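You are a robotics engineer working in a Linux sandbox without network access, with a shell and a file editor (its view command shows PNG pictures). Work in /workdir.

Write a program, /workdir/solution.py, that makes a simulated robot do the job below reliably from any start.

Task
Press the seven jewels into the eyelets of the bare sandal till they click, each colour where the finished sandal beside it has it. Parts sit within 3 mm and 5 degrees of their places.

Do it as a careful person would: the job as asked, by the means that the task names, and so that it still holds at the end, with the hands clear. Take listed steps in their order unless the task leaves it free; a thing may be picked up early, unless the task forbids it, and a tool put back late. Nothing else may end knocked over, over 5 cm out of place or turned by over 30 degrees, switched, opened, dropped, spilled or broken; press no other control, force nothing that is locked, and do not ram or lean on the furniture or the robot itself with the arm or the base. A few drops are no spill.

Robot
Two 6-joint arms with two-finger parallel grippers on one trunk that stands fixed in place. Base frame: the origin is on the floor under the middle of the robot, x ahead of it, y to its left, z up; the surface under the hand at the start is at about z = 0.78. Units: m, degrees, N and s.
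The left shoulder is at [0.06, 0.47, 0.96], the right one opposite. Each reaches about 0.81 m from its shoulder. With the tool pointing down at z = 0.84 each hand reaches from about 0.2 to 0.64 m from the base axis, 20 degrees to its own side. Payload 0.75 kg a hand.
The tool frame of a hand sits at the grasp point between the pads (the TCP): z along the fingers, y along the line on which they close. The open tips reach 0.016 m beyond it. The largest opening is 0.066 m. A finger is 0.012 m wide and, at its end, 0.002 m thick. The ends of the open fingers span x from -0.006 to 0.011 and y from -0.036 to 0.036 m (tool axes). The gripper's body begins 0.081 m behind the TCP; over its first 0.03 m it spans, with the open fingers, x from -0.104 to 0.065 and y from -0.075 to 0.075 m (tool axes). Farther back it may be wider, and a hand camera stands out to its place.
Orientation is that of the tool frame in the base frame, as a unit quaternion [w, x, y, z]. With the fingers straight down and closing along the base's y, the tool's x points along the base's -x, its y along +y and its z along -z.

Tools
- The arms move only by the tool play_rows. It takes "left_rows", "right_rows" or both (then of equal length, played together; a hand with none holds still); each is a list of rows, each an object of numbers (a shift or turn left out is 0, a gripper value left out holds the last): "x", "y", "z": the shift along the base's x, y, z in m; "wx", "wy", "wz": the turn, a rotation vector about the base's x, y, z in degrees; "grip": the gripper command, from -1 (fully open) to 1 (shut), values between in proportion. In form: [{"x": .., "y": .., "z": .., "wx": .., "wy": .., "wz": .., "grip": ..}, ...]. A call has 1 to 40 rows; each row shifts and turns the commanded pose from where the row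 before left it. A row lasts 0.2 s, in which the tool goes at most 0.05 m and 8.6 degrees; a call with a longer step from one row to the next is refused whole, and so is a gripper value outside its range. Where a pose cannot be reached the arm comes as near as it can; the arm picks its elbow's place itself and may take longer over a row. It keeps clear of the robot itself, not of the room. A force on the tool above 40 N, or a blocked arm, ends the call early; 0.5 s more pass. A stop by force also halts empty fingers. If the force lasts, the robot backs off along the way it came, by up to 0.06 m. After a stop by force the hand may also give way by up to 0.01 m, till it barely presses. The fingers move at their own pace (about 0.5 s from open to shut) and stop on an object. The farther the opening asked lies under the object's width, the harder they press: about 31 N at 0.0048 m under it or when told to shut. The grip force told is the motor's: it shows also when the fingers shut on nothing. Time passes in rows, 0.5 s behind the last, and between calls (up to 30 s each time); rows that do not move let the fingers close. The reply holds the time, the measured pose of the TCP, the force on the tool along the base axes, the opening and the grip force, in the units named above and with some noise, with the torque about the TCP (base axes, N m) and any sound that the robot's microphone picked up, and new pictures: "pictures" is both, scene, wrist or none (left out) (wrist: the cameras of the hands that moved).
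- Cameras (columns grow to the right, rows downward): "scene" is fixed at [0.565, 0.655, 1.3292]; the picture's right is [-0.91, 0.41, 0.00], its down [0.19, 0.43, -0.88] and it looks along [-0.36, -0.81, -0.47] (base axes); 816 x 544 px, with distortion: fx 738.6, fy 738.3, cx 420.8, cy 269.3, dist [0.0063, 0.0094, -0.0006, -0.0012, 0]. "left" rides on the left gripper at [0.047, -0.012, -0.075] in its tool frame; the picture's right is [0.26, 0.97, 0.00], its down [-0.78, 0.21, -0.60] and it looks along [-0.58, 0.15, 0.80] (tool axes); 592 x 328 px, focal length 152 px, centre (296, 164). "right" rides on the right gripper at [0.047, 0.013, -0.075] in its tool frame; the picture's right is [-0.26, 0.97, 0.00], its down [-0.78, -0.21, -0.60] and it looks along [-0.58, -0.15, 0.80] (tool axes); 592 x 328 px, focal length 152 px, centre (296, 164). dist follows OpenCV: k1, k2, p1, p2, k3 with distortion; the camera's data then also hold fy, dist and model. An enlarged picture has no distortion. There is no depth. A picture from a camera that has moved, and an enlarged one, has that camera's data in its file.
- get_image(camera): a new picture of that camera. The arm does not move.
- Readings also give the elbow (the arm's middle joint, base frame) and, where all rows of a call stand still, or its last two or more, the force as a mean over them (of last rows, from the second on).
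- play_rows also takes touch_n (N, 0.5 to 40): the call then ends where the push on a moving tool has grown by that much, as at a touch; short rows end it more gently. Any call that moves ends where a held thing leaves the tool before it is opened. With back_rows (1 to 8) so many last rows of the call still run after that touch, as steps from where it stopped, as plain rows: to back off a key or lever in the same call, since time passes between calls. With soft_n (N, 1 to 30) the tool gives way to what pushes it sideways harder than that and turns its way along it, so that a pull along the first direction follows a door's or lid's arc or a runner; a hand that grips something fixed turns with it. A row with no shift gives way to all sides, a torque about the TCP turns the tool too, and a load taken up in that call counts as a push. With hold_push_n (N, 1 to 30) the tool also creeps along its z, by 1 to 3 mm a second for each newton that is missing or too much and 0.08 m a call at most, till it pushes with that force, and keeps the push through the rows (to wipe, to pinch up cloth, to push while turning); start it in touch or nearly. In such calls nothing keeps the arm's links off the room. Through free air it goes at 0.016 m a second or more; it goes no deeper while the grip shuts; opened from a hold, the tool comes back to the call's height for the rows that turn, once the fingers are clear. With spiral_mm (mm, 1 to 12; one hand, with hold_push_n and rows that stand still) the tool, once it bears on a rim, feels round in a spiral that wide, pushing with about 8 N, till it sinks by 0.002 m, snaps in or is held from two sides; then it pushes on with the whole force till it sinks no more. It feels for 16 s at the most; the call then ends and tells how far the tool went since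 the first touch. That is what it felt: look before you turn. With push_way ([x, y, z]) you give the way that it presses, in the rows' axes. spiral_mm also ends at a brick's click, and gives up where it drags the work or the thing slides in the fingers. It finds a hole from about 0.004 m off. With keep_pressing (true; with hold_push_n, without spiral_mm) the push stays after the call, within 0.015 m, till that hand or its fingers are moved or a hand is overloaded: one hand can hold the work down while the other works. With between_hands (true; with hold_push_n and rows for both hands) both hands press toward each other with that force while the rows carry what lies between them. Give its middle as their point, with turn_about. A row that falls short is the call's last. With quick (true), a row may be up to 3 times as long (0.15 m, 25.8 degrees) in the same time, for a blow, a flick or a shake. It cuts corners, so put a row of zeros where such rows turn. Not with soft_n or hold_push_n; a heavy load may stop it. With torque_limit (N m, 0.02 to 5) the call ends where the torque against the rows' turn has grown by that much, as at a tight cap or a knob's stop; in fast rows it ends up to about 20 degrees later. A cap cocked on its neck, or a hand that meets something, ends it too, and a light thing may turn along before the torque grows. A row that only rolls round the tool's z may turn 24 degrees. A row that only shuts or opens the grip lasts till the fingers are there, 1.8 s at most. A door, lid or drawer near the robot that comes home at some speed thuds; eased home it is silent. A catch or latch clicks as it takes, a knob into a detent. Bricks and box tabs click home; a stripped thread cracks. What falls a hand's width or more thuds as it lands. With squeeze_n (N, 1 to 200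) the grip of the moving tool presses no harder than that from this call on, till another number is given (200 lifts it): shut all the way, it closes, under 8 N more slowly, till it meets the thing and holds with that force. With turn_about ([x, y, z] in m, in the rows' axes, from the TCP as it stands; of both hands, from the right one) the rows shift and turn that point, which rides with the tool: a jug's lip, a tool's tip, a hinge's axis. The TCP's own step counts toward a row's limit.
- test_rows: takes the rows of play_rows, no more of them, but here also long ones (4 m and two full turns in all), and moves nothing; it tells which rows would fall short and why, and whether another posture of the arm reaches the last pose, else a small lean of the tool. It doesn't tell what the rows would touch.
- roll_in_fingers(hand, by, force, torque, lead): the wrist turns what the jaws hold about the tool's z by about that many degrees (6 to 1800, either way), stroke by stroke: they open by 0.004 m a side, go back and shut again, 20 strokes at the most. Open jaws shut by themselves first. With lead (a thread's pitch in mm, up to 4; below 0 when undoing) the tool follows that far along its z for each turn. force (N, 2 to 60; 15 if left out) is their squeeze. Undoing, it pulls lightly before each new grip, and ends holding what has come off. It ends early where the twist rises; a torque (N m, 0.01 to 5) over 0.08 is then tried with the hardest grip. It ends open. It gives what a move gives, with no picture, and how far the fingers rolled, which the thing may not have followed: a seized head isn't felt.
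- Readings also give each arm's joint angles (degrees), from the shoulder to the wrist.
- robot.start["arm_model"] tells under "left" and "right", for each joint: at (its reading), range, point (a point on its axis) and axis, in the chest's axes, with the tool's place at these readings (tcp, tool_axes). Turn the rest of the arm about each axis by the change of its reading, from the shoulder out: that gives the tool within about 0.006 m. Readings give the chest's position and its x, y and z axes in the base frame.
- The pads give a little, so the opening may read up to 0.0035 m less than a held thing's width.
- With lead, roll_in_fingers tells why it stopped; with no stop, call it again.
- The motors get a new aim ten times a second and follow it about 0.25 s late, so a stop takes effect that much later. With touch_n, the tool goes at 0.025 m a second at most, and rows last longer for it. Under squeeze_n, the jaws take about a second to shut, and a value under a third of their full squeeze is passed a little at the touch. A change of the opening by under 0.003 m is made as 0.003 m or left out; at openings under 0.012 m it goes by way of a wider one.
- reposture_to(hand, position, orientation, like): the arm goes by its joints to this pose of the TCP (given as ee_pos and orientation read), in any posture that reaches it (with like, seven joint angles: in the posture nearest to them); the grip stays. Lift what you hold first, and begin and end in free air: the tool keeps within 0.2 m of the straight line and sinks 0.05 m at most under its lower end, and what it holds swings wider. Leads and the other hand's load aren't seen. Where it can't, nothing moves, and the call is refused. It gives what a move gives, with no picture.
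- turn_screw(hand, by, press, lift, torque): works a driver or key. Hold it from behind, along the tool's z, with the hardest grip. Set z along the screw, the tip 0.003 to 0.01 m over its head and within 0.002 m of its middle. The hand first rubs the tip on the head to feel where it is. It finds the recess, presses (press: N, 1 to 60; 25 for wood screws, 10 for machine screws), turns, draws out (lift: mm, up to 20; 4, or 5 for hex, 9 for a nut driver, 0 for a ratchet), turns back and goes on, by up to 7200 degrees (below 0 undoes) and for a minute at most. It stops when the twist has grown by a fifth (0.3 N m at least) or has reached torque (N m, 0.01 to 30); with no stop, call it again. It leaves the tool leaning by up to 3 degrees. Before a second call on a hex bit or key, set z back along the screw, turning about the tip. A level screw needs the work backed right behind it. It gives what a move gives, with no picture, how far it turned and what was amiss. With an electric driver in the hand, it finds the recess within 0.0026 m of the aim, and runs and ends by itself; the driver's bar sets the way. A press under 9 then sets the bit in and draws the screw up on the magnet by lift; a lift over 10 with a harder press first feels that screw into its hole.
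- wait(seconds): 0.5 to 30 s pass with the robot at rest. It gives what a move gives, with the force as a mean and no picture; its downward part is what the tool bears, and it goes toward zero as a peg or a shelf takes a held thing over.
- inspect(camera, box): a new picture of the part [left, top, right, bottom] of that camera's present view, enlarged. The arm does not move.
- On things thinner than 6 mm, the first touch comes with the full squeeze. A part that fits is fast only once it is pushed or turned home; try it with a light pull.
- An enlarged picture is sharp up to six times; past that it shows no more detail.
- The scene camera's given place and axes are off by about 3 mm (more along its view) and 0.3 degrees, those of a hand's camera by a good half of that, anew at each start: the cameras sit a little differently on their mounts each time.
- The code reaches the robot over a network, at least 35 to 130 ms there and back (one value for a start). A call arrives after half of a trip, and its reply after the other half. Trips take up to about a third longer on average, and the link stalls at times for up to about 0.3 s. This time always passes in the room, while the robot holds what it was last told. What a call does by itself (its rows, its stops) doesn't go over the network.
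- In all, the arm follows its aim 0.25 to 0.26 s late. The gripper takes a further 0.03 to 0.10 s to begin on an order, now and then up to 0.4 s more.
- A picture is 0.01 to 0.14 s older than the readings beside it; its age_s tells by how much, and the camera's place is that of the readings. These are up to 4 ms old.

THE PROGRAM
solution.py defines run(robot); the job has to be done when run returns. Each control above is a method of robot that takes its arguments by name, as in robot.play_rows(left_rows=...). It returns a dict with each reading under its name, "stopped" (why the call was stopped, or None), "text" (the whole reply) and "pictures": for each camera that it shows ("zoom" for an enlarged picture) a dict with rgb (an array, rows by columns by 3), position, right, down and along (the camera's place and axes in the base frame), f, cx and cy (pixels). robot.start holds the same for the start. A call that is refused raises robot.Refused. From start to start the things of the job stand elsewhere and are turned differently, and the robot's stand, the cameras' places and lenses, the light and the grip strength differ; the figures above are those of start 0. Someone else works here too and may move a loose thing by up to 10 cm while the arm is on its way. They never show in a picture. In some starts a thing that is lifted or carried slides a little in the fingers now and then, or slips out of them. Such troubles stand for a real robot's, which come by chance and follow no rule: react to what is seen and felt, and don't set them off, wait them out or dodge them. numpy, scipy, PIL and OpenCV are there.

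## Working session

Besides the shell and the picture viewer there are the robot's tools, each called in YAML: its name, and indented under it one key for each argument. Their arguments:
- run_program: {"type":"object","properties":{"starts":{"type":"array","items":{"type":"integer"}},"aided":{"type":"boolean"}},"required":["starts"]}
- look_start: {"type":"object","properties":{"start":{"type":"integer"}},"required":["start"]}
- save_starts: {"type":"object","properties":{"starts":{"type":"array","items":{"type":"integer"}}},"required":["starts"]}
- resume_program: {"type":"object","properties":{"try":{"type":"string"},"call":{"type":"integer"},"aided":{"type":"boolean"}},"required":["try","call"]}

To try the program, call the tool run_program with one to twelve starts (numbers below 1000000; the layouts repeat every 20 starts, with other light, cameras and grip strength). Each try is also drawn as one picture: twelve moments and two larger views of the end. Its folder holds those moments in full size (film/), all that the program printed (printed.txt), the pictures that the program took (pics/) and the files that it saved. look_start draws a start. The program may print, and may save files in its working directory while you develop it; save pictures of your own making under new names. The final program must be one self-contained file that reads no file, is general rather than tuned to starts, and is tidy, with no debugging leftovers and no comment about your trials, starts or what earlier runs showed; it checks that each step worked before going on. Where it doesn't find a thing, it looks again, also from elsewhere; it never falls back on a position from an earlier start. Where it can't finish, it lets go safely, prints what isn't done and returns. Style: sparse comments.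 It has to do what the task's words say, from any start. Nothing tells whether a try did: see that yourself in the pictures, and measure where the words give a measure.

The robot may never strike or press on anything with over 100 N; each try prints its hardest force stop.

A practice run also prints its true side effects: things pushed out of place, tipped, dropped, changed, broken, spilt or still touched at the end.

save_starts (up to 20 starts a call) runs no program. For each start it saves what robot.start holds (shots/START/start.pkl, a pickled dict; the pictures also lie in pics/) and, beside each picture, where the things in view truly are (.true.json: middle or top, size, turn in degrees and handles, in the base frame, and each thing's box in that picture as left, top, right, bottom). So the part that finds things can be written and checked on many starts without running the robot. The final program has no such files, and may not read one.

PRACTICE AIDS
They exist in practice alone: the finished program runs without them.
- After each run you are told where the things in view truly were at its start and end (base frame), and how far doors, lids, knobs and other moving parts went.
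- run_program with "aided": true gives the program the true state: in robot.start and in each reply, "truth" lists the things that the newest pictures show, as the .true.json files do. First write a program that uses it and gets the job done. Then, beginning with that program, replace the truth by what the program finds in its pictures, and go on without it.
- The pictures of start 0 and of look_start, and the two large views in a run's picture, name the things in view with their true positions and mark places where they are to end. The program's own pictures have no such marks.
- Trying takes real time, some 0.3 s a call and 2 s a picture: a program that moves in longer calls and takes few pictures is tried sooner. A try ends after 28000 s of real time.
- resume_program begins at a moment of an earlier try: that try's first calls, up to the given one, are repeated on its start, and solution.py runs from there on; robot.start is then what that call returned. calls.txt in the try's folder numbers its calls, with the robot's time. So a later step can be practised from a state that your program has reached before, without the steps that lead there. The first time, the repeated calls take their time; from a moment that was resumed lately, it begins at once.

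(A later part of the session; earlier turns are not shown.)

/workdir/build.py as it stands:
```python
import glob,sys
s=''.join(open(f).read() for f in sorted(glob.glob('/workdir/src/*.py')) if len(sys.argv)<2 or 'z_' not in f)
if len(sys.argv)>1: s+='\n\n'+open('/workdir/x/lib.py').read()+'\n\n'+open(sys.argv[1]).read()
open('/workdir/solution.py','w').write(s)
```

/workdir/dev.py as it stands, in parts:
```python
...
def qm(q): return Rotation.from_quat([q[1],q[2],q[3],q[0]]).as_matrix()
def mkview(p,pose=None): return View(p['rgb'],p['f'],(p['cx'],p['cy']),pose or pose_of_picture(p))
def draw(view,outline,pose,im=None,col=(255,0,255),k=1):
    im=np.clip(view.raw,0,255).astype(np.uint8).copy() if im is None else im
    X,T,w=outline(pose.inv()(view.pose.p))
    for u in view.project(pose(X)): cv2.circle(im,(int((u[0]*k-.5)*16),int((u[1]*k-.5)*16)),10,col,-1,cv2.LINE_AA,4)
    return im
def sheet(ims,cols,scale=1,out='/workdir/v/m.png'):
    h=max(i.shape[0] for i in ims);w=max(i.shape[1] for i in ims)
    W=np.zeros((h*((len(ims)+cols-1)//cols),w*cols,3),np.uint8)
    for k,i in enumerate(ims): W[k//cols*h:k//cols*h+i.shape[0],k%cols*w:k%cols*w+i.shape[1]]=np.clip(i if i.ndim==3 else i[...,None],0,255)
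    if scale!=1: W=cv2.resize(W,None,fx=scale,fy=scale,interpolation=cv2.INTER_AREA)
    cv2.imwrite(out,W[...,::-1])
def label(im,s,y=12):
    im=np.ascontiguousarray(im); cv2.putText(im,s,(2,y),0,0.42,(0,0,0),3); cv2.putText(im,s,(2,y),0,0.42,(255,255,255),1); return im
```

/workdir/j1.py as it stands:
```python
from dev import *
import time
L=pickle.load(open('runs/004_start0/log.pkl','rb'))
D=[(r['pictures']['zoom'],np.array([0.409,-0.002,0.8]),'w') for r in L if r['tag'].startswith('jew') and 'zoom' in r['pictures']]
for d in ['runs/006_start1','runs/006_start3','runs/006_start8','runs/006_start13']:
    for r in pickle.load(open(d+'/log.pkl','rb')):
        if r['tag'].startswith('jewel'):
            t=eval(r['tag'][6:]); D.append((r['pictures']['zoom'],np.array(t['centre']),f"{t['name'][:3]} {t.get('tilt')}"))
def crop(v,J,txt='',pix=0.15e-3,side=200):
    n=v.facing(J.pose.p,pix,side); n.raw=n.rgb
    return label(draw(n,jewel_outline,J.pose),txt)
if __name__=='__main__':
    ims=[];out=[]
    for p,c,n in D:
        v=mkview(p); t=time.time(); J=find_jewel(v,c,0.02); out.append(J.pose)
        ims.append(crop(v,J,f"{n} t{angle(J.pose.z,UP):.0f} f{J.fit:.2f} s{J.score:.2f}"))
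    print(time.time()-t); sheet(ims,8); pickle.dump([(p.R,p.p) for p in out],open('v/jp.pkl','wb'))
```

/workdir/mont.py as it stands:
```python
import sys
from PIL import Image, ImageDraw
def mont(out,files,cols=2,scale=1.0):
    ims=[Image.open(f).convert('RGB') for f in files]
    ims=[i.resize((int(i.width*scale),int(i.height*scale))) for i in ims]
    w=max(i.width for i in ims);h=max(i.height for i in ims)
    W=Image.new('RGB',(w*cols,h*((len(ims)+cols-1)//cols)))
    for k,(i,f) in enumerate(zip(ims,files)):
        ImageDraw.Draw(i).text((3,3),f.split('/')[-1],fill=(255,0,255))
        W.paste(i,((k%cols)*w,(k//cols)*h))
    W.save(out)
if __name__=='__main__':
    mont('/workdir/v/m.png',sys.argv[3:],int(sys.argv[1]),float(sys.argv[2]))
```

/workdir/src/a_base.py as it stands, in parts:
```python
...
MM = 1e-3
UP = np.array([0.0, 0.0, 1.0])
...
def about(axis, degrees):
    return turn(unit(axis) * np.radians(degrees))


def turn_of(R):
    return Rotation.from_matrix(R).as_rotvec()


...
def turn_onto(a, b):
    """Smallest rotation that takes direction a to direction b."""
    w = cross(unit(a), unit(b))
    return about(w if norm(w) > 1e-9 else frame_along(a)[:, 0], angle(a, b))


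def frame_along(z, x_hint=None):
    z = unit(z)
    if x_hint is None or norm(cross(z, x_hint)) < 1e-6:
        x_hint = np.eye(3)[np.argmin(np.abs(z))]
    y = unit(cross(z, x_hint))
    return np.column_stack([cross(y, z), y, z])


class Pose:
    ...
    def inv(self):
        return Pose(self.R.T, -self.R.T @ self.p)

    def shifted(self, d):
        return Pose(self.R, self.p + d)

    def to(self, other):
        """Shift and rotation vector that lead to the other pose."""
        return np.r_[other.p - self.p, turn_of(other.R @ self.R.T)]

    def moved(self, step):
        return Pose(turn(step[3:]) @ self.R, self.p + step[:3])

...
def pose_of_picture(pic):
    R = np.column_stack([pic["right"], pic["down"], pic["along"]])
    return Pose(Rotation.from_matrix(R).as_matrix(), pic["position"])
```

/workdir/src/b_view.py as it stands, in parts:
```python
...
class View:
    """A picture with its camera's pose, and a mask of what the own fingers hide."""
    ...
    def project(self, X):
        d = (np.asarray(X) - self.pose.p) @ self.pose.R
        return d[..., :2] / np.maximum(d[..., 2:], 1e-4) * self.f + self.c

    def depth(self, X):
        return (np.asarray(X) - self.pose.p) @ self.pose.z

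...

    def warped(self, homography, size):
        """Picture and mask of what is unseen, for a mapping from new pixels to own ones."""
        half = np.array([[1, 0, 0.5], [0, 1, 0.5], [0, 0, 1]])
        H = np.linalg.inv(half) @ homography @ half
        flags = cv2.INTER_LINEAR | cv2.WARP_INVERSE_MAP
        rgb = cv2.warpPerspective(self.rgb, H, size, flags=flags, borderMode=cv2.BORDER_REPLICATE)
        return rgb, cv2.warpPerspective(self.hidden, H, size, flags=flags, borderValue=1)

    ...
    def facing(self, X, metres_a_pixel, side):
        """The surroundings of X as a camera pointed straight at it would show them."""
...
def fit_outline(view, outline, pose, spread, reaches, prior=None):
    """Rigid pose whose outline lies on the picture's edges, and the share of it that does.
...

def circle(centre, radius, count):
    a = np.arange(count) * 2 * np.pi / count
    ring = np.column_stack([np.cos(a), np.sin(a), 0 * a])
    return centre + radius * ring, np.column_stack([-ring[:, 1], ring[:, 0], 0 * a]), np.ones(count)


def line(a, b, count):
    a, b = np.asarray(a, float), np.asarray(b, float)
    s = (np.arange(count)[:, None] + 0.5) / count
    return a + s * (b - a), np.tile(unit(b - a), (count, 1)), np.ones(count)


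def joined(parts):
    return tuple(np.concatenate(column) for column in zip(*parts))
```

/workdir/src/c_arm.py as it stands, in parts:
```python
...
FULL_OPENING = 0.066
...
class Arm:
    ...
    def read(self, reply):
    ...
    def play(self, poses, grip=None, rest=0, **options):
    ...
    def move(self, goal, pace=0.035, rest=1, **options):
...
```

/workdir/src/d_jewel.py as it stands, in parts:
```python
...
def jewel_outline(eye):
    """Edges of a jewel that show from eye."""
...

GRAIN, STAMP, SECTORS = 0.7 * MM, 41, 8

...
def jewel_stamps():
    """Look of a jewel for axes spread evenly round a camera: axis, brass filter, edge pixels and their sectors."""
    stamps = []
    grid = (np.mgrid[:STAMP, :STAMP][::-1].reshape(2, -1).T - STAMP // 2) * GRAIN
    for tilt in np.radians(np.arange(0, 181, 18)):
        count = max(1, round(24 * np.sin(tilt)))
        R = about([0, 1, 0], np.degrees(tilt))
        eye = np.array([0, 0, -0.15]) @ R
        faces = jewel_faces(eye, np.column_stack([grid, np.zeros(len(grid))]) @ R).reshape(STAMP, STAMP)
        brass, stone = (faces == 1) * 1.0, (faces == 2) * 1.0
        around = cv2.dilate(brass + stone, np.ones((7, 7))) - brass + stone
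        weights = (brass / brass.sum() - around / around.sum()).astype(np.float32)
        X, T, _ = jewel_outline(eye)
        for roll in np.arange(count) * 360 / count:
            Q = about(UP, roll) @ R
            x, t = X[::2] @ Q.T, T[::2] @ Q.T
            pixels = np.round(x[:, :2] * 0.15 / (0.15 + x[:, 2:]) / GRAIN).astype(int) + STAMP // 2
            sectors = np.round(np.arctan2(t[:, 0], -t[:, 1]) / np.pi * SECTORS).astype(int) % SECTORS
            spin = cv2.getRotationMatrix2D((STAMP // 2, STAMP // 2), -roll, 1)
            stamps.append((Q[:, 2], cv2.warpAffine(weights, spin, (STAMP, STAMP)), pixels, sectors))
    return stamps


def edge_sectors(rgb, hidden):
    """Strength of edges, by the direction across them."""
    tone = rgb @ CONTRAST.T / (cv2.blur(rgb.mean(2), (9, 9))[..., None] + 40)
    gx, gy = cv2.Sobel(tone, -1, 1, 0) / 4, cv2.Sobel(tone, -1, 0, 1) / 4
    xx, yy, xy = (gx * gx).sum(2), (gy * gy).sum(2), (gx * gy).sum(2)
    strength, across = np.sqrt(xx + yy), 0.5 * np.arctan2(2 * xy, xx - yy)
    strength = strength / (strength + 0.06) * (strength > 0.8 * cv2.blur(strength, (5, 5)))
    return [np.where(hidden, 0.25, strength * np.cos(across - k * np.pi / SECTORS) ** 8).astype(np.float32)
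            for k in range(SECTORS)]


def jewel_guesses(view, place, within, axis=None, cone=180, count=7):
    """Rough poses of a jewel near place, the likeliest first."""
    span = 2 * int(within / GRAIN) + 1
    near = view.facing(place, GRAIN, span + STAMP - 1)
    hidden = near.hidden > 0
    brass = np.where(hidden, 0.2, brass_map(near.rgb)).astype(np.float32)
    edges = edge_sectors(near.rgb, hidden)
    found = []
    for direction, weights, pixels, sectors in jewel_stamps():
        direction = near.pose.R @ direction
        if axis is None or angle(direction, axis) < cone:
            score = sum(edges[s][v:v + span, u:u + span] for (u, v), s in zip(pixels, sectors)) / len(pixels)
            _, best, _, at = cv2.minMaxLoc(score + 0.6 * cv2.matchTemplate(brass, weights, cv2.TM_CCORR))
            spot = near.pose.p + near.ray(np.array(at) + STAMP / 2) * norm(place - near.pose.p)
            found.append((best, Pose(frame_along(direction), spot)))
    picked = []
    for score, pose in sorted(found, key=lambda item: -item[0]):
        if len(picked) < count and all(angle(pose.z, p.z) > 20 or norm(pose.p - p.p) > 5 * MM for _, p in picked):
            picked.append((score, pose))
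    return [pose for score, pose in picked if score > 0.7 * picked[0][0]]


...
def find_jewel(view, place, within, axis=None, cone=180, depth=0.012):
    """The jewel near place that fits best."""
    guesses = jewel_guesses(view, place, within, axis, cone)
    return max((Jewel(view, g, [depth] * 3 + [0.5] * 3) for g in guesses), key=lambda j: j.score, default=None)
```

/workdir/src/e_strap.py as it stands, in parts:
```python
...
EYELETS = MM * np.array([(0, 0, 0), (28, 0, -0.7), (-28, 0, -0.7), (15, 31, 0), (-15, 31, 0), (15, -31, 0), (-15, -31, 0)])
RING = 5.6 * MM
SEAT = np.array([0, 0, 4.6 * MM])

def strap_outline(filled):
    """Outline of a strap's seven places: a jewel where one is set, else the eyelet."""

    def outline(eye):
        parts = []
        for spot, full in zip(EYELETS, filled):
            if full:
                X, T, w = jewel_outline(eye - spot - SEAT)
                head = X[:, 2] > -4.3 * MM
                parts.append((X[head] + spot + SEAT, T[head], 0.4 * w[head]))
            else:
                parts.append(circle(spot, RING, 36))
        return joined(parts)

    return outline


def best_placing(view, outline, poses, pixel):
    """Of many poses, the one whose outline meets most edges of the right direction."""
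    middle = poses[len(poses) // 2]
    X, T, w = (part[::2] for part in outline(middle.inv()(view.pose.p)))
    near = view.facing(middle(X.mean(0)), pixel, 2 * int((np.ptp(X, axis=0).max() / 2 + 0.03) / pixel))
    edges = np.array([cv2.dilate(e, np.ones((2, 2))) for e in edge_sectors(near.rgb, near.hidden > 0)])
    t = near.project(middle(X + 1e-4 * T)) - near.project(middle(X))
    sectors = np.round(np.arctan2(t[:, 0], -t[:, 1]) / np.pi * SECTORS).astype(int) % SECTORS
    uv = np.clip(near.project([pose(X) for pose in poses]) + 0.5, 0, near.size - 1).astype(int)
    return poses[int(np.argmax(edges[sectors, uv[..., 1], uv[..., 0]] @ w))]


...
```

View /workdir/v/m.png

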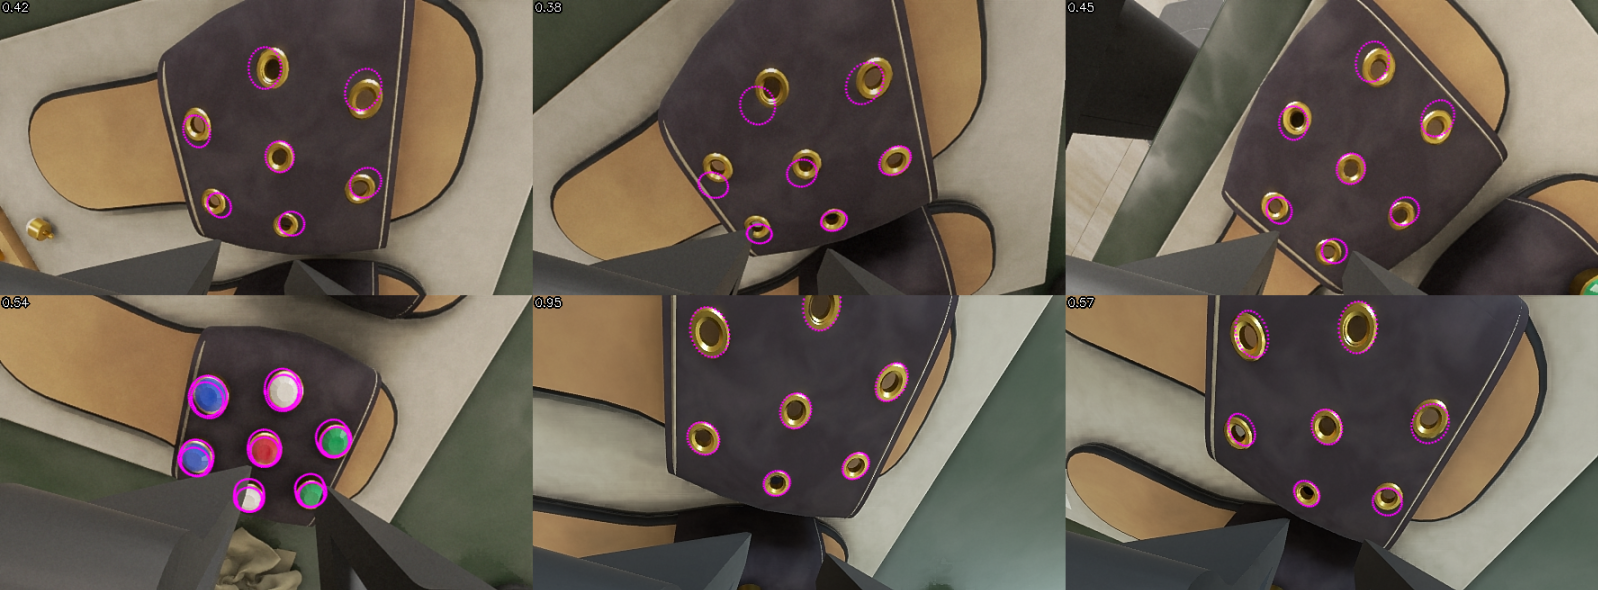

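```bash
cd /workdir && python3 - <<'E'
s=open('src/d_jewel.py').read()
a=s.index('def edge_sectors'); b=s.index('def jewel_guesses')
es=s[a:b]; s=s[:a]+s[b:]
s=s.replace("GRAIN, STAMP, SECTORS = 0.7 * MM, 41, 8","GRAIN, STAMP = 0.7 * MM, 41")
s=s.replace("""            sectors = np.round(np.arctan2(t[:, 0], -t[:, 1]) / np.pi * SECTORS).astype(int) % SECTORS
""","").replace("pixels, sectors))\n    return stamps","pixels, sector_of(t)))\n    return stamps")
open('src/d_jewel.py','w').write(s)
v=open('src/b_view.py').read()
v=v.replace("def circle(centre",'''SECTORS = 8


def sector_of(tangents):
    return np.round(np.arctan2(tangents[:, 0], -tangents[:, 1]) / np.pi * SECTORS).astype(int) % SECTORS


'''+es+'''def shifted(image, d):
    return cv2.warpAffine(image, np.float32([[1, 0, -d[0]], [0, 1, -d[1]]]), image.shape[::-1])


def fit_parts(view, parts, guess, within, spread):
    """Pose of a rigid thing whose separate parts, given by parts(eye), are each sought first."""
    pieces = parts(guess.inv()(view.pose.p))
    centres = np.array([X.mean(0) for X, _, _ in pieces])
    pixel, reach = 0.5 * MM, int(within / 0.5e-3) + 8
    near = view.facing(guess(centres.mean(0)), pixel, 2 * (reach + 130))
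    edges = edge_sectors(near.rgb, near.hidden > 0)
    maps = []
    for X, T, _ in pieces:
        uv = near.project(guess(X))
        sectors = sector_of(near.project(guess(X + 1e-4 * T)) - uv)
        corners = np.clip(uv, reach, near.size - reach - 1).astype(int) - reach
        maps.append(sum(edges[s][v:v + 2 * reach + 1, u:u + 2 * reach + 1] for (u, v), s in zip(corners, sectors)) / len(X))
    loose = [cv2.GaussianBlur(cv2.dilate(m, np.ones((5, 5))), (0, 0), 1) for m in maps]
    spots = near.project(guess(centres))
    arms = spots - spots.mean(0)
    options = []
    for roll in np.unique(np.round(np.linspace(-2, 2, 9) * spread[5], 2)):
        for growth in np.linspace(-1.3, 1.3, 7) * within / view.depth(guess.p):
            moves = growth * arms + roll * arms[:, ::-1] * [-1, 1]
            _, score, _, at = cv2.minMaxLoc(sum(shifted(m, d) for m, d in zip(loose, moves)))
            options.append((score, at + moves))
    found, trust = [], []
    v, u = np.mgrid[:2 * reach + 1, :2 * reach + 1]
    for m, spot, at in zip(maps, spots, max(options, key=lambda option: option[0])[1]):
        _, score, _, peak = cv2.minMaxLoc(m * (np.hypot(u - at[0], v - at[1]) < 5))
        found.append(spot + peak - reach)
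        trust.append(max(score - 0.27, 0.0) * 4)

    def misfit(step):
        gaps = (near.project(guess.moved(step)(centres)) - found) * np.array(trust)[:, None]
        return np.r_[gaps.ravel(), step / spread]

    pose = guess.moved(least_squares(misfit, np.zeros(6), loss="soft_l1", x_scale=spread).x)
    reaches = [max(2.0, r * MM * view.f / view.depth(pose.p)) for r in (1.2, 1.0, 0.7, 0.5, 0.4)]
    return fit_outline(view, lambda eye: joined(parts(eye)), pose, spread, reaches, guess)


def circle(centre''')
open('src/b_view.py','w').write(v)
s=open('src/e_strap.py').read()
s=s[:s.index('def strap_outline')]+'''def strap_parts(filled, eye):
    """Outlines of a strap's seven places: a jewel where one is set, else the eyelet."""
    parts = []
    for spot, full in zip(EYELETS, filled):
        if full:
            X, T, w = jewel_outline(eye - spot - SEAT)
            head = X[:, 2] > -4.3 * MM
            parts.append((X[head] + spot + SEAT, T[head], 0.4 * w[head]))
        else:
            parts.append(circle(spot, RING, 36))
    return parts


def fit_strap(view, guess, filled, within, lean):
    return fit_parts(view, functools.partial(strap_parts, filled), guess, within, np.array([within] * 3 + [lean] * 3))
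'''
open('src/e_strap.py','w').write(s)
E
cat > src/f_hand.py <<'E'


# ---------------------------------------------------------------- hands

TIP = 15.5 * MM
PAD = 3.0 * MM


def finger_corners(opening, sign, back):
    """Corners of a finger's cross-section that far behind its tip, in the tool's frame."""
    inner, outer = sign * opening / 2, sign * (opening / 2 + 1.5 * MM + 0.415 * back)
    near, far = 9.6 * MM + 0.206 * back, -0.6 * MM - 0.116 * back
    return np.array([(far, inner, TIP - back), (near, inner, TIP - back), (near, outer, TIP - back), (far, outer, TIP - back)])


def finger_parts(opening, eye):
    parts = []
    for sign in (-1, 1):
        tip, root = finger_corners(opening, sign, 0), finger_corners(opening, sign, 0.022)
        parts.append(joined([line(tip[2], root[2], 25), line(tip[0], tip[1], 14), line(tip[0], root[0], 20)]))
    return parts


class Hand(Arm):
    """An arm with its fingers and its camera."""

    def __init__(self, robot, side):
        super().__init__(robot, side)
        picture = robot.start["pictures"][side]
        self.given = self.pose.inv() * pose_of_picture(picture)
        self.mount, self.calibrated = self.given, False
        self.wide = View(picture["rgb"], picture["f"], (picture["cx"], picture["cy"]), self.given)

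    def look(self, place=None, radius=0.0):
        """A picture that shows a ball of this radius round place as large as it can."""
        if place is None:
            picture = self.robot.get_image(camera=self.side)["pictures"][self.side]
        else:
            wide, local = self.wide, self.pose.inv()(place)
            R = frame_along(local - wide.pose.p)
            uv = wide.project(local + circle(0, radius, 12)[0] @ R.T)
            half = np.clip((np.ptp(uv, axis=0) / wide.size).max(), 1 / 6, 0.99) * wide.size / 2
            middle = np.clip((uv.min(0) + uv.max(0)) / 2, half, wide.size - half)
            box = [int(round(b)) for b in np.r_[middle - half, middle + half]]
            picture = self.robot.inspect(camera=self.side, box=box)["pictures"]["zoom"]
        tool = pose_of_picture(picture) * self.given.inv()
        view = View(picture["rgb"], picture["f"], (picture["cx"], picture["cy"]), tool * self.mount)
        view.tool = tool
        for sign in (-1, 1):
            view.hide(tool(np.vstack([finger_corners(self.width, sign, back) for back in (0, 0.065)])))
        return view

    def calibrate(self):
        """Finds where the camera sits relative to the open fingertips."""
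        view = self.look(self.pose([PAD, 0, TIP - 0.006]), 0.026)
        view.hidden[:] = 0
        spread = np.array([0.004] * 3 + [1e-4] * 3)
        fingers, fit = fit_parts(view, functools.partial(finger_parts, FULL_OPENING), view.tool, 0.005, spread)
        if fit > 0.62:
            self.mount, self.calibrated = fingers.inv() * view.pose, True
        return view, fingers, fit

    def open_to(self, opening):
        return self.play([], grip=1 - 2 * opening / FULL_OPENING, rest=2)
E
python3 - <<'E'
v=open('/workdir/src/b_view.py').read()
v=v.replace('''    def warped(self''','''    def hide(self, corners, margin=1.0 * MM):
        hull = cv2.convexHull(np.clip(self.project(corners), -2e4, 2e4).astype(np.int32))
        cv2.fillConvexPoly(self.hidden, hull, 1)
        cv2.polylines(self.hidden, [hull], True, 1, int(2 * margin * self.f / max(self.depth(corners).max(), 0.02)) + 1)

    def warped(self''')
open('/workdir/src/b_view.py','w').write(v)
E
cat > j4.py <<'E'
from j1 import *
ims=[];fi=[]
for d in ['runs/004_start0']+sorted(glob.glob('runs/006_*')):
    L=pickle.load(open(d+'/log.pkl','rb')); st=L[0]
    B=np.array([.44,.1,.792]) if '004' in d else np.array([t['centre'] for t in L[0]['TH'] if t['name']=='sandal board'][0])
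    o=[]
    for r in L:
        k=r['tag'].split(' ')[0]
        if k in('fin','bare') and 'zoom' in r['pictures']:
            v=mkview(r['pictures']['zoom']); g=Pose(np.eye(3),B+[.062*(1 if k=='fin' else -1),.123,.057]); f=[k=='fin']*7
            t=time.time();P,s=fit_strap(v,g,f,0.016,0.08); t=time.time()-t
            o.append(round(s,2))
            if d.endswith('start1'): print(np.degrees(turn_of(P.R)))
    print(d,o,round(t,2))
    for r,h in zip([r for r in L if r['tag']=='fingers'],('right','left')):
        mount=Pose(qm(st[h+'_orientation']),st[h+'_ee_pos']).inv()*pose_of_picture(st['pictures'][h])
        v=mkview(r['pictures']['zoom'],mount); pa=functools.partial(finger_parts,0.066)
        P,s=fit_parts(v,pa,Pose(),0.005,np.array([.004]*3+[1e-4]*3)); print('   ',h,P.p*1e3,round(s,2))
        fi.append((s,label(draw(v,lambda e:joined(pa(e)),P),'%.2f'%s)))
sheet([i for s,i in sorted(fi,key=lambda a:a[0])[:6]],3,0.9)
E
python3 j4.py
```

```text
runs/004_start0 [0.94, 0.87, 0.93, 0.95, 0.95, 0.92, 0.95, 0.94, 0.95, 0.94, 0.91, 0.85, 0.96, 0.81, 0.82, 0.77, 0.85, 0.7, 0.81, 0.82] 0.11
[-1.19 -3.58 -6.05]
[-0.88 -3.57 -6.19]
[-2.44 -2.31 -5.52]
[-0.49 -2.21 -5.27]
runs/006_start1 [0.98, 0.96, 0.98, 0.75] 0.11
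    right [ 0.33 -1.57 -2.86] 0.74
    left [-2.76  0.58  0.82] 0.66
runs/006_start10 [0.96, 0.96, 0.98, 0.78] 0.11
    right [ 0.46  1.22 -3.35] 0.71
    left [-1.55 -0.03 -0.15] 0.65
runs/006_start13 [0.95, 0.91, 0.95, 0.76] 0.11
    right [ 1.03 -0.1  -2.5 ] 0.79
    left [ 0.15 -1.98 -2.51] 0.75
runs/006_start2 [0.93, 0.97, 0.95, 0.81] 0.1
    right [-2.12  1.06 -4.02] 0.57
    left [-2.6  -2.    0.85] 0.64
runs/006_start3 [0.96, 0.96, 0.97, 0.83] 0.11
    right [-0.44  0.74 -0.46] 0.79
    left [-2.52  0.25  3.3 ] 0.79
runs/006_start4 [0.96, 0.94, 0.94, 0.78] 0.11
    right [ 1.49 -0.61  0.98] 0.61
    left [-2.86  1.33  2.9 ] 0.77
runs/006_start6 [0.95, 0.95, 0.98, 0.79] 0.11
    right [ 0.05  0.66 -1.5 ] 0.71
    left [ 1.41 -0.13 -0.2 ] 0.83
runs/006_start8 [0.95, 0.88, 0.91, 0.72] 0.11
    right [-1.21 -0.32  1.07] 0.58
    left [ 0.12 -2.   -1.  ] 0.75
```

View /workdir/v/m.png

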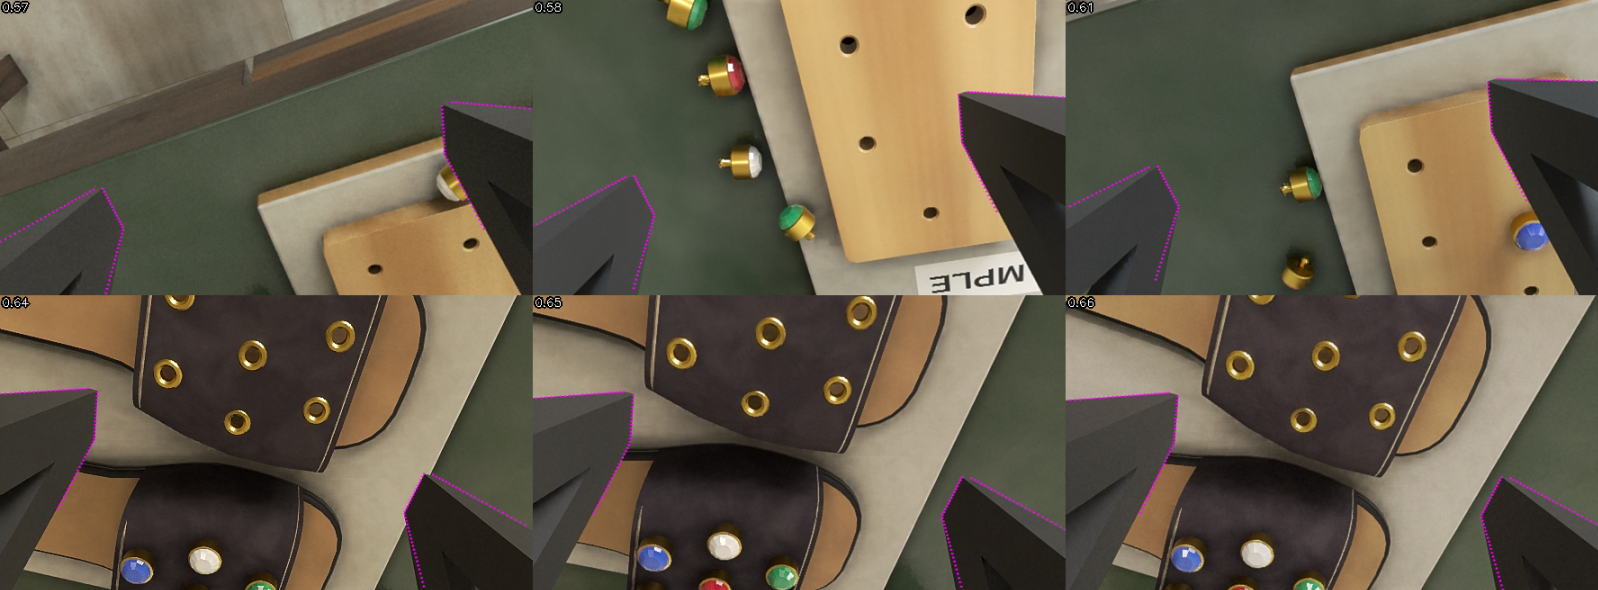

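```bash
cd /workdir && sed -i 's/if fit > 0.62:/if fit > 0.5:/' src/f_hand.py && cat > x/lib.py <<'E'
import pickle,os
np.set_printoptions(precision=2,suppress=True,linewidth=200)
DOWN_=np.diag([-1.,1,-1])
LOG=[];_N=[0]
def save(): pickle.dump(LOG,open('log.pkl','wb'))
def note(view,items,text):
    im=np.ascontiguousarray(np.clip(view.raw,0,255).astype(np.uint8)).copy()
    for outline,pose in items:
        X,T,w=outline(pose.inv()(view.pose.p))
        for u in view.project(pose(X)): cv2.circle(im,(int((u[0]-.5)*16),int((u[1]-.5)*16)),9,(255,0,255),-1,cv2.LINE_AA,4)
    im[cv2.morphologyEx(view.hidden,cv2.MORPH_GRADIENT,np.ones((2,2)))>0]=(0,255,255)
    text='%d %s'%(_N[0],text)
    cv2.putText(im,text,(2,14),0,0.5,(0,0,0),3); cv2.putText(im,text,(2,14),0,0.5,(255,255,255),1)
    cv2.imwrite('n%03d.jpg'%_N[0],im[...,::-1],[1,90]); _N[0]+=1
def show(tag,h,r):
    extra={k:v for k,v in r.items() if not k.startswith(('left_','right_','chest','text','time','pictures','truth','stopped'))}
    print(tag,h.side,h.pose.p*1e3,'w',h.width,r[h.side+'_finger_force'],'F',h.force,r['stopped'],extra)
E
cat > x/e8.py <<'E'
def at(p,R,depth): return Pose(R,p-R@np.array([PAD,0,TIP-depth]))
def see(h,p,within,tag,axis=None,cone=180):
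    v=h.look(p,within+0.014); J=find_jewel(v,p,within,axis,cone)
    loc=v.tool.inv()*J.pose
    note(v,[(jewel_outline,J.pose)],f'{tag} s{J.score:.2f} {loc.p*1e3}'); print(tag,round(J.score,2),'local',loc.p*1e3,loc.z); J.local=loc
    return J
def approach(h,p,Rf,depth,tag,axis=None,cone=180):
    J=None
    for back,within in((0.04,0.016),(0.02,0.008)):
        R=Rf(J); h.move(at(p,R,depth-back)); J=see(h,p,within,tag,axis,cone); p=J.pose.p; axis,cone=J.pose.z,30
    R=Rf(J); g=at(p,R,depth)
    h.move(at(p,R,depth-0.008)); r=h.move(g); print('err',h.pose.to(g)[:3]*1e3)
    J=see(h,p,0.005,tag+' in',axis,cone)
    r=h.play([],grip=1,rest=3); show('shut',h,r)
    return J
def insert(h,strap,filled,k):
    J=see(h,h.pose([PAD,0,TIP-0.002]),0.005,'held',-h.pose.z,25); loc=J.local
    def goal(hgt):
        R=turn_onto(DOWN_@loc.z,strap.z)@DOWN_
        return Pose(R,strap(EYELETS[k]+SEAT+[0,0,hgt+0.007])-R@loc.p)
    h.move(goal(0.06))
    for hgt,within in((0.03,0.012),(0.012,0.006),(0.003,0.004)):
        h.move(goal(hgt)); v=h.look(strap.p,0.042); v.hide((v.tool*loc)(np.vstack([circle((0,0,z),0.008,12)[0] for z in(-.005,.007)])))
        strap,s=fit_strap(v,strap,filled,within,0.06); 
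        rel=strap.inv()*v.tool*loc; print('strap',round(s,2),'jewel rel',(rel.p-EYELETS[k])*1e3,rel.z,np.degrees(turn_of(strap.R)))
        note(v,[(lambda e:joined(strap_parts(filled,e)),strap)],f'strap {s:.2f}')
    for hgt in(0.0005,-0.003,-0.007,-0.011,-0.016,-0.022,-0.03,-0.04):
        if hgt>-0.008: r=h.move(goal(hgt),rest=3)
        else: r=h.play([h.pose,h.pose.shifted(-strap.z*0.006)],rest=3)
        rel=strap.inv()*h.pose*loc; show('push %s'%((rel.p-EYELETS[k])*1e3),h,r)
        if 'click' in r['text']: print(r['text'][-200:]); break
    see(h,(h.pose*loc).p,0.005,'after',-h.pose.z,25)
    h.open_to(0.024); h.move(h.pose.shifted(UP*0.04))
    filled[k]=True; v=h.look(strap.p,0.042); strap,s=fit_strap(v,strap,filled,0.008,0.05); note(v,[(lambda e:joined(strap_parts(filled,e)),strap)],f'strap {s:.2f}')
    J=find_jewel(v,strap(EYELETS[k]+SEAT),0.004,strap.z,20); rel=strap.inv()*J.pose; print('seated',J.score,(rel.p-EYELETS[k])*1e3,rel.z)
    return strap
def run(robot):
    L,Rr=Hand(robot,'left'),Hand(robot,'right')
    B=np.array([.39,.15,.792]); strap=Pose(np.eye(3),B+[-.062,.123,.06]); filled=[False]*7
    Rr.move(Pose(DOWN_,[0.35,-0.2,0.95])); L.move(Pose(DOWN_,[.33,.1,.93]))
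    for h in(L,Rr):
        v,P,s=h.calibrate(); print('cal',s,(v.tool.inv()*P).p*1e3)
    L.open_to(0.028)
    approach(L,np.array([.31,.007,.809]),lambda J:DOWN_,0.002,'up',UP,25)
    L.move(L.pose.shifted(UP*0.02)); L.move(L.pose.shifted(UP*0.07))
    strap=insert(L,strap,filled,0)
    L.move(Pose(DOWN_,[.33,.3,1.0]))
    T=[t for t in robot.start['truth'] if 'jewel' in t['name'] and t['tilt']==90]; p=np.array(min(T,key=lambda t:t['centre'][1])['centre'])
    Rr.open_to(0.028); Rr.move(at(p,DOWN_,-0.06)); J=see(Rr,p,0.02,'first')
    approach(Rr,J.pose.p,lambda j:frame_along(-UP,(j or J).pose.z),0.004,'side')
    Rr.move(Rr.pose.shifted(UP*0.03))
    J=see(Rr,Rr.pose([PAD,0,TIP-0.004]),0.005,'held',Rr.pose.R[:,0],25)
    H=np.array([.38,.05,.91]); RR=about([1,0,0],45)@about(UP,-90)@DOWN_; RL=about([1,0,0],-45)@DOWN_
    Rr.move(Rr.pose.shifted(UP*0.05)); Rr.move(Pose(RR,H-RR@J.local.p)); j=Rr.pose*J.local
    L.open_to(0.028); print('axis',j.z,RL[:,2])
    approach(L,j.p,lambda q:turn_onto(RL[:,2],-(q.pose.z if q else j.z))@RL,0.002,'over',j.z,30)
    r=Rr.open_to(0.03); show('open',Rr,r); Rr.move(Rr.pose.shifted(-0.05*Rr.pose.z))
    L.move(L.pose.shifted([0,.05,.03]))
    insert(L,strap,filled,3)
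E
python3 build.py x/e8.py
```

```text
(no output)
```

run_program:
  starts: [14]
  aided: true

```text
start 14: the program ran to its end; ended at 103 s after 83 calls; force stops 2, the hardest at 44 N; side effects: none; picture: runs/011_start14/film.png
truly, at the start (base frame, m): red jewel middle [0.371, -0.135, 0.788], turned 78.0 degrees; white jewel middle [0.31, 0.007, 0.807], turned -90.0 degrees; white jewel middle [0.39, -0.037, 0.807], turned -90.0 degrees; green jewel middle [0.335, -0.108, 0.788], turned 54.0 degrees; green jewel middle [0.415, -0.099, 0.788], turned -70.0 degrees; blue jewel middle [0.35, 0.007, 0.807], turned -90.0 degrees; blue jewel middle [0.39, 0.007, 0.807], turned -90.0 degrees; bare sandal middle [0.328, 0.22, 0.822], turned 90.0 degrees; sandal board middle [0.39, 0.15, 0.792], turned -90.0 degrees; finished sandal middle [0.452, 0.22, 0.829], turned 90.0 degrees; middle bench drawer middle [0.406, 0.17, 0.662], slid to 0.0 (shut 0.0, open 0.33); olive duster middle [0.606, 0.284, 0.793], its own corners [[0.668, 0.346, 0.781], [0.549, 0.325, 0.782], [0.549, 0.255, 0.782], [0.67, 0.249, 0.782]], 36% lying open
truly, at the end (base frame, m): red jewel middle [0.398, 0.2, 0.8], turned -6.0 degrees; white jewel middle [0.332, 0.264, 0.853], turned -92.0 degrees; white jewel middle [0.39, -0.037, 0.807], turned -90.0 degrees; green jewel middle [0.335, -0.108, 0.788], turned 54.0 degrees; green jewel middle [0.415, -0.099, 0.788], turned -70.0 degrees; blue jewel middle [0.35, 0.007, 0.807], turned -90.0 degrees; blue jewel middle [0.39, 0.007, 0.807], turned -90.0 degrees; bare sandal middle [0.331, 0.216, 0.822], turned 89.0 degrees; finished sandal middle [0.452, 0.22, 0.829], turned 90.0 degrees; sandal board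 middle [0.39, 0.15, 0.792], turned -90.0 degrees; olive duster middle [0.606, 0.284, 0.793], its own corners [[0.668, 0.346, 0.781], [0.549, 0.325, 0.782], [0.549, 0.255, 0.782], [0.67, 0.249, 0.782]], 36% lying open; school shoe middle [0.621, 0.425, 0.815], turned 4.0 degrees; school shoe middle [0.619, 0.535, 0.815], turned 4.0 degrees; tie of the olive duster middle [0.705, 0.28, 0.782]; left small cupboard door middle [0.774, 0.009, 1.002], turned to 0.0 degrees (shut 0.0, open 112.0); dark shoe brush middle [0.78, 0.28, 0.799], turned -84.0 degrees
truly, parts that move: middle bench drawer slides from 0 (shut) to 330 (open) mm: 0 at the start, 0 to 0 on the way, 0 at the end; right bench drawer slides from 0 (shut) to 330 (open) mm: 0 at the start, 0 to 0 on the way, 0 at the end; right small cupboard door turns from 0 (shut) to 112 (open) degrees: 0 at the start, 0 to 0 on the way, 0 at the end; left small cupboard door turns from 0 (shut) to 112 (open) degrees: 0 at the start, 0 to 0 on the way, 0 at the end
0.0 23.9 F [-5.37  8.59  4.13] None {"left joints allow a turn about the tool's z of": [170.0, -170.0], 'stops so far': '1, the hardest at 40 N'}
open right [379.7  41.7 909.4] w 0.0305 0.1 F [-1.49 -2.33 -0.16] None {"right joints allow a turn about the tool's z of": [60.0, -280.0], 'heard': 'thud', 'stops so far': '1, the hardest at 40 N'}
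held -1.0 local [-0.53 -4.1  12.43] [-0.15 -0.36 -0.92]
strap 0.8 jewel rel [-4.97 -0.67 38.29] [ 0.01 -0.    1.  ] [-5.36  0.1   1.4 ]
strap 0.8 jewel rel [-0.1  -0.13 23.53] [ 0.01 -0.    1.  ] [-5.22  0.09  1.48]
strap 0.79 jewel rel [-0.5  -1.67 14.91] [-0.    0.01  1.  ] [-4.99  0.2   1.5 ]
push [-0.32  0.28 12.02] left [344.3 308.  872.5] w 0.0 23.8 F [-0.4   0.01  3.18] None {"left joints allow a turn about the tool's z of": [160.0, -190.0], 'stops so far': '1, the hardest at 40 N'}
push [0.45 0.11 8.84] left [345.  307.6 869.3] w 0.0 24.1 F [1.85 0.08 4.5 ] None {"left joints allow a turn about the tool's z of": [160.0, -190.0], 'stops so far': '1, the hardest at 40 N'}
push [0.35 0.06 5.2 ] left [344.9 307.2 865.7] w 0.0 24.0 F [-0.2   0.88  4.76] None {"left joints allow a turn about the tool's z of": [160.0, -190.0], 'stops so far': '1, the hardest at 40 N'}
push [ 1.57  1.34 -0.22] left [346.  308.  860.2] w 0.0 24.1 F [-1.18  2.6   7.87] None {"left joints allow a turn about the tool's z of": [160.0, -190.0], 'stops so far': '1, the hardest at 40 N'}
push [ 2.26  1.58 -4.41] left [346.7 307.9 856. ] w 0.0 23.8 F [-1.25  3.89 11.12] None {"left joints allow a turn about the tool's z of": [150.0, -190.0], 'stops so far': '1, the hardest at 40 N'}
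push [ 3.41  1.42 -7.8 ] left [347.8 307.5 852.6] w 0.0 23.8 F [-4.02  6.68 18.93] None {"left joints allow a turn about the tool's z of": [150.0, -190.0], 'stops so far': '1, the hardest at 40 N'}
push [  5.18   0.17 -10.82] left [349.5 306.1 849.6] w 0.0 23.7 F [-10.11  10.62  29.06] None {"left joints allow a turn about the tool's z of": [150.0, -190.0], 'stops so far': '1, the hardest at 40 N'}
push [ 6.25 -2.05 -9.53] left [350.6 304.1 851. ] w 0.0 0.0 F [-14.66  15.25  38.85] stopped in row 3 (left hand): the force on the tool passed its limit at 44 N (the readings are from after the stop); the commanded pose is now the measured one {"left joints allow a turn about the tool's z of": [150.0, -190.0], 'stops so far': '2, the hardest at 44 N'}
after -0.96 local [ 1.7   0.06 15.79] [-0.37 -0.49 -0.79]
seated 0.0009543960756907832 [3.27 1.8  4.78] [0.11 0.06 0.99]
```

```bash
cd /workdir && cat runs/011_start14/printed.txt | cut -c1-260; python3 mont.py 4 0.66 $(ls runs/011_start14/n*.jpg | head -24)
```

```text
cal 0.8170722708889172 [1.64 0.99 1.41]
cal 0.7725491348280057 [-2.26  1.62  1.32]
up 0.83 local [ 3.54 -5.03 49.36] [ 0.01  0.03 -1.  ]
up 0.86 local [ 4.13  1.05 33.85] [-0.    0.02 -1.  ]
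err [0.04 0.99 1.3 ]
up in 0.9 local [ 1.9   1.38 12.62] [-0.01  0.02 -1.  ]
shut left [309.5   4.6 822.6] w 0.0146 32.1 F [ 1.42 -2.41  5.41] None {"left joints allow a turn about the tool's z of": [230.0, -110.0]}
held 0.74 local [ 1.69  0.26 12.27] [-0.01 -0.04 -1.  ]
strap 0.93 jewel rel [ 2.46  4.26 40.5 ] [-0.02 -0.1   0.99] [-5.77  0.79  1.9 ]
strap 0.91 jewel rel [-0.93 -0.56 23.73] [ 0.01 -0.    1.  ] [-5.69  0.51  2.  ]
strap 0.91 jewel rel [-1.13 -0.04 14.74] [0.01 0.   1.  ] [-5.68  0.16  2.07]
push [-0.34  1.17 11.38] left [326.8 270.4 876.1] w 0.0146 32.1 F [ 3.9  -2.04  1.43] None {"left joints allow a turn about the tool's z of": [200.0, -140.0]}
push [-0.93  0.02 10.4 ] left [326.4 269.4 875.2] w 0.0146 32.4 F [-1.    0.37  3.45] None {"left joints allow a turn about the tool's z of": [200.0, -140.0]}
push [0.74 0.26 4.61] left [328.1 269.1 869.4] w 0.0146 32.1 F [-1.64  1.14  3.21] None {"left joints allow a turn about the tool's z of": [200.0, -140.0]}
push [ 2.68 -0.24 -0.66] left [330.  268.2 864.2] w 0.0146 31.9 F [-0.48  0.64  8.93] None {"left joints allow a turn about the tool's z of": [200.0, -140.0]}
push [ 3.41 -0.33 -5.09] left [330.7 267.7 859.8] w 0.0146 31.8 F [ 0.38  0.34 10.15] None {"left joints allow a turn about the tool's z of": [200.0, -150.0]}
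push [ 4.23 -0.6  -9.03] left [331.5 267.1 855.9] w 0.0146 31.5 F [-1.86  2.63 16.73] None {"left joints allow a turn about the tool's z of": [200.0, -150.0]}
push [  4.38  -0.72 -11.45] left [331.6 266.8 853.5] w 0.0146 32.6 F [-5.58  6.07 26.56] None {"left joints allow a turn about the tool's z of": [200.0, -150.0]}
push [ 4.85 -1.31 -9.4 ] left [332.  266.5 855.6] w 0.0146 32.0 F [-10.85  10.12  36.03] stopped in row 3 (left hand): the force on the tool passed its limit at 40 N (the readings are from after the stop); the commanded pose is now the measured one {"left join
after 0.75 local [ 1.86  0.22 11.88] [-0.02 -0.02 -1.  ]
seated 0.769850850089859 [ 0.2  -0.86  4.76] [-0.03 -0.08  1.  ]
first 0.71 local [ 0.51 -0.99 82.82] [-0.17  0.99 -0.  ]
side 0.76 local [ 7.69 -1.22 48.14] [ 1.   -0.    0.01]
side 0.84 local [ 3.51 -0.34 31.52] [ 1.   -0.    0.04]
err [-0.15  0.22 -0.96]
side in 0.87 local [ 3.97 -0.19 11.72] [1.   0.01 0.04]
shut right [ 370.8 -136.3  799. ] w 0.0146 31.5 F [1.74 1.36 3.94] None {"right joints allow a turn about the tool's z of": [20.0, -320.0], 'stops so far': '1, the hardest at 40 N'}
held 0.92 local [ 3.73 -0.34 12.03] [1.   0.   0.04]
axis [0.01 0.73 0.68] [ 0.   -0.71 -0.71]
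over 0.38 local [-12.6  -13.92  56.9 ] [ 0.19  0.1  -0.98]
over 0.09 local [ 3.05 -4.1  24.5 ] [-0.21 -0.1  -0.97]
err [-6.7  -2.99 -2.63]
over in 0.15 local [ 1.9  -4.94 23.67] [-0.07  0.04 -1.  ]
shut left [404.3  55.7 927.3] w 0.0 23.9 F [-5.37  8.59  4.13] None {"left joints allow a turn about the tool's z of": [170.0, -170.0], 'stops so far': '1, the hardest at 40 N'}
open right [379.7  41.7 909.4] w 0.0305 0.1 F [-1.49 -2.33 -0.16] None {"right joints allow a turn about the tool's z of": [60.0, -280.0], 'heard': 'thud', 'stops so far': '1, the hardest at 40 N'}
held -1.0 local [-0.53 -4.1  12.43] [-0.15 -0.36 -0.92]
strap 0.8 jewel rel [-4.97 -0.67 38.29] [ 0.01 -0.    1.  ] [-5.36  0.1   1.4 ]
strap 0.8 jewel rel [-0.1  -0.13 23.53] [ 0.01 -0.    1.  ] [-5.22  0.09  1.48]
strap 0.79 jewel rel [-0.5  -1.67 14.91] [-0.    0.01  1.  ] [-4.99  0.2   1.5 ]
push [-0.32  0.28 12.02] left [344.3 308.  872.5] w 0.0 23.8 F [-0.4   0.01  3.18] None {"left joints allow a turn about the tool's z of": [160.0, -190.0], 'stops so far': '1, the hardest at 40 N'}
push [0.45 0.11 8.84] left [345.  307.6 869.3] w 0.0 24.1 F [1.85 0.08 4.5 ] None {"left joints allow a turn about the tool's z of": [160.0, -190.0], 'stops so far': '1, the hardest at 40 N'}
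push [0.35 0.06 5.2 ] left [344.9 307.2 865.7] w 0.0 24.0 F [-0.2   0.88  4.76] None {"left joints allow a turn about the tool's z of": [160.0, -190.0], 'stops so far': '1, the hardest at 40 N'}
push [ 1.57  1.34 -0.22] left [346.  308.  860.2] w 0.0 24.1 F [-1.18  2.6   7.87] None {"left joints allow a turn about the tool's z of": [160.0, -190.0], 'stops so far': '1, the hardest at 40 N'}
push [ 2.26  1.58 -4.41] left [346.7 307.9 856. ] w 0.0 23.8 F [-1.25  3.89 11.12] None {"left joints allow a turn about the tool's z of": [150.0, -190.0], 'stops so far': '1, the hardest at 40 N'}
push [ 3.41  1.42 -7.8 ] left [347.8 307.5 852.6] w 0.0 23.8 F [-4.02  6.68 18.93] None {"left joints allow a turn about the tool's z of": [150.0, -190.0], 'stops so far': '1, the hardest at 40 N'}
push [  5.18   0.17 -10.82] left [349.5 306.1 849.6] w 0.0 23.7 F [-10.11  10.62  29.06] None {"left joints allow a turn about the tool's z of": [150.0, -190.0], 'stops so far': '1, the hardest at 40 N'}
push [ 6.25 -2.05 -9.53] left [350.6 304.1 851. ] w 0.0 0.0 F [-14.66  15.25  38.85] stopped in row 3 (left hand): the force on the tool passed its limit at 44 N (the readings are from after the stop); the commanded pose is now the measured one {"left joints a
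after -0.96 local [ 1.7   0.06 15.79] [-0.37 -0.49 -0.79]
seated 0.0009543960756907832 [3.27 1.8  4.78] [0.11 0.06 0.99]
```

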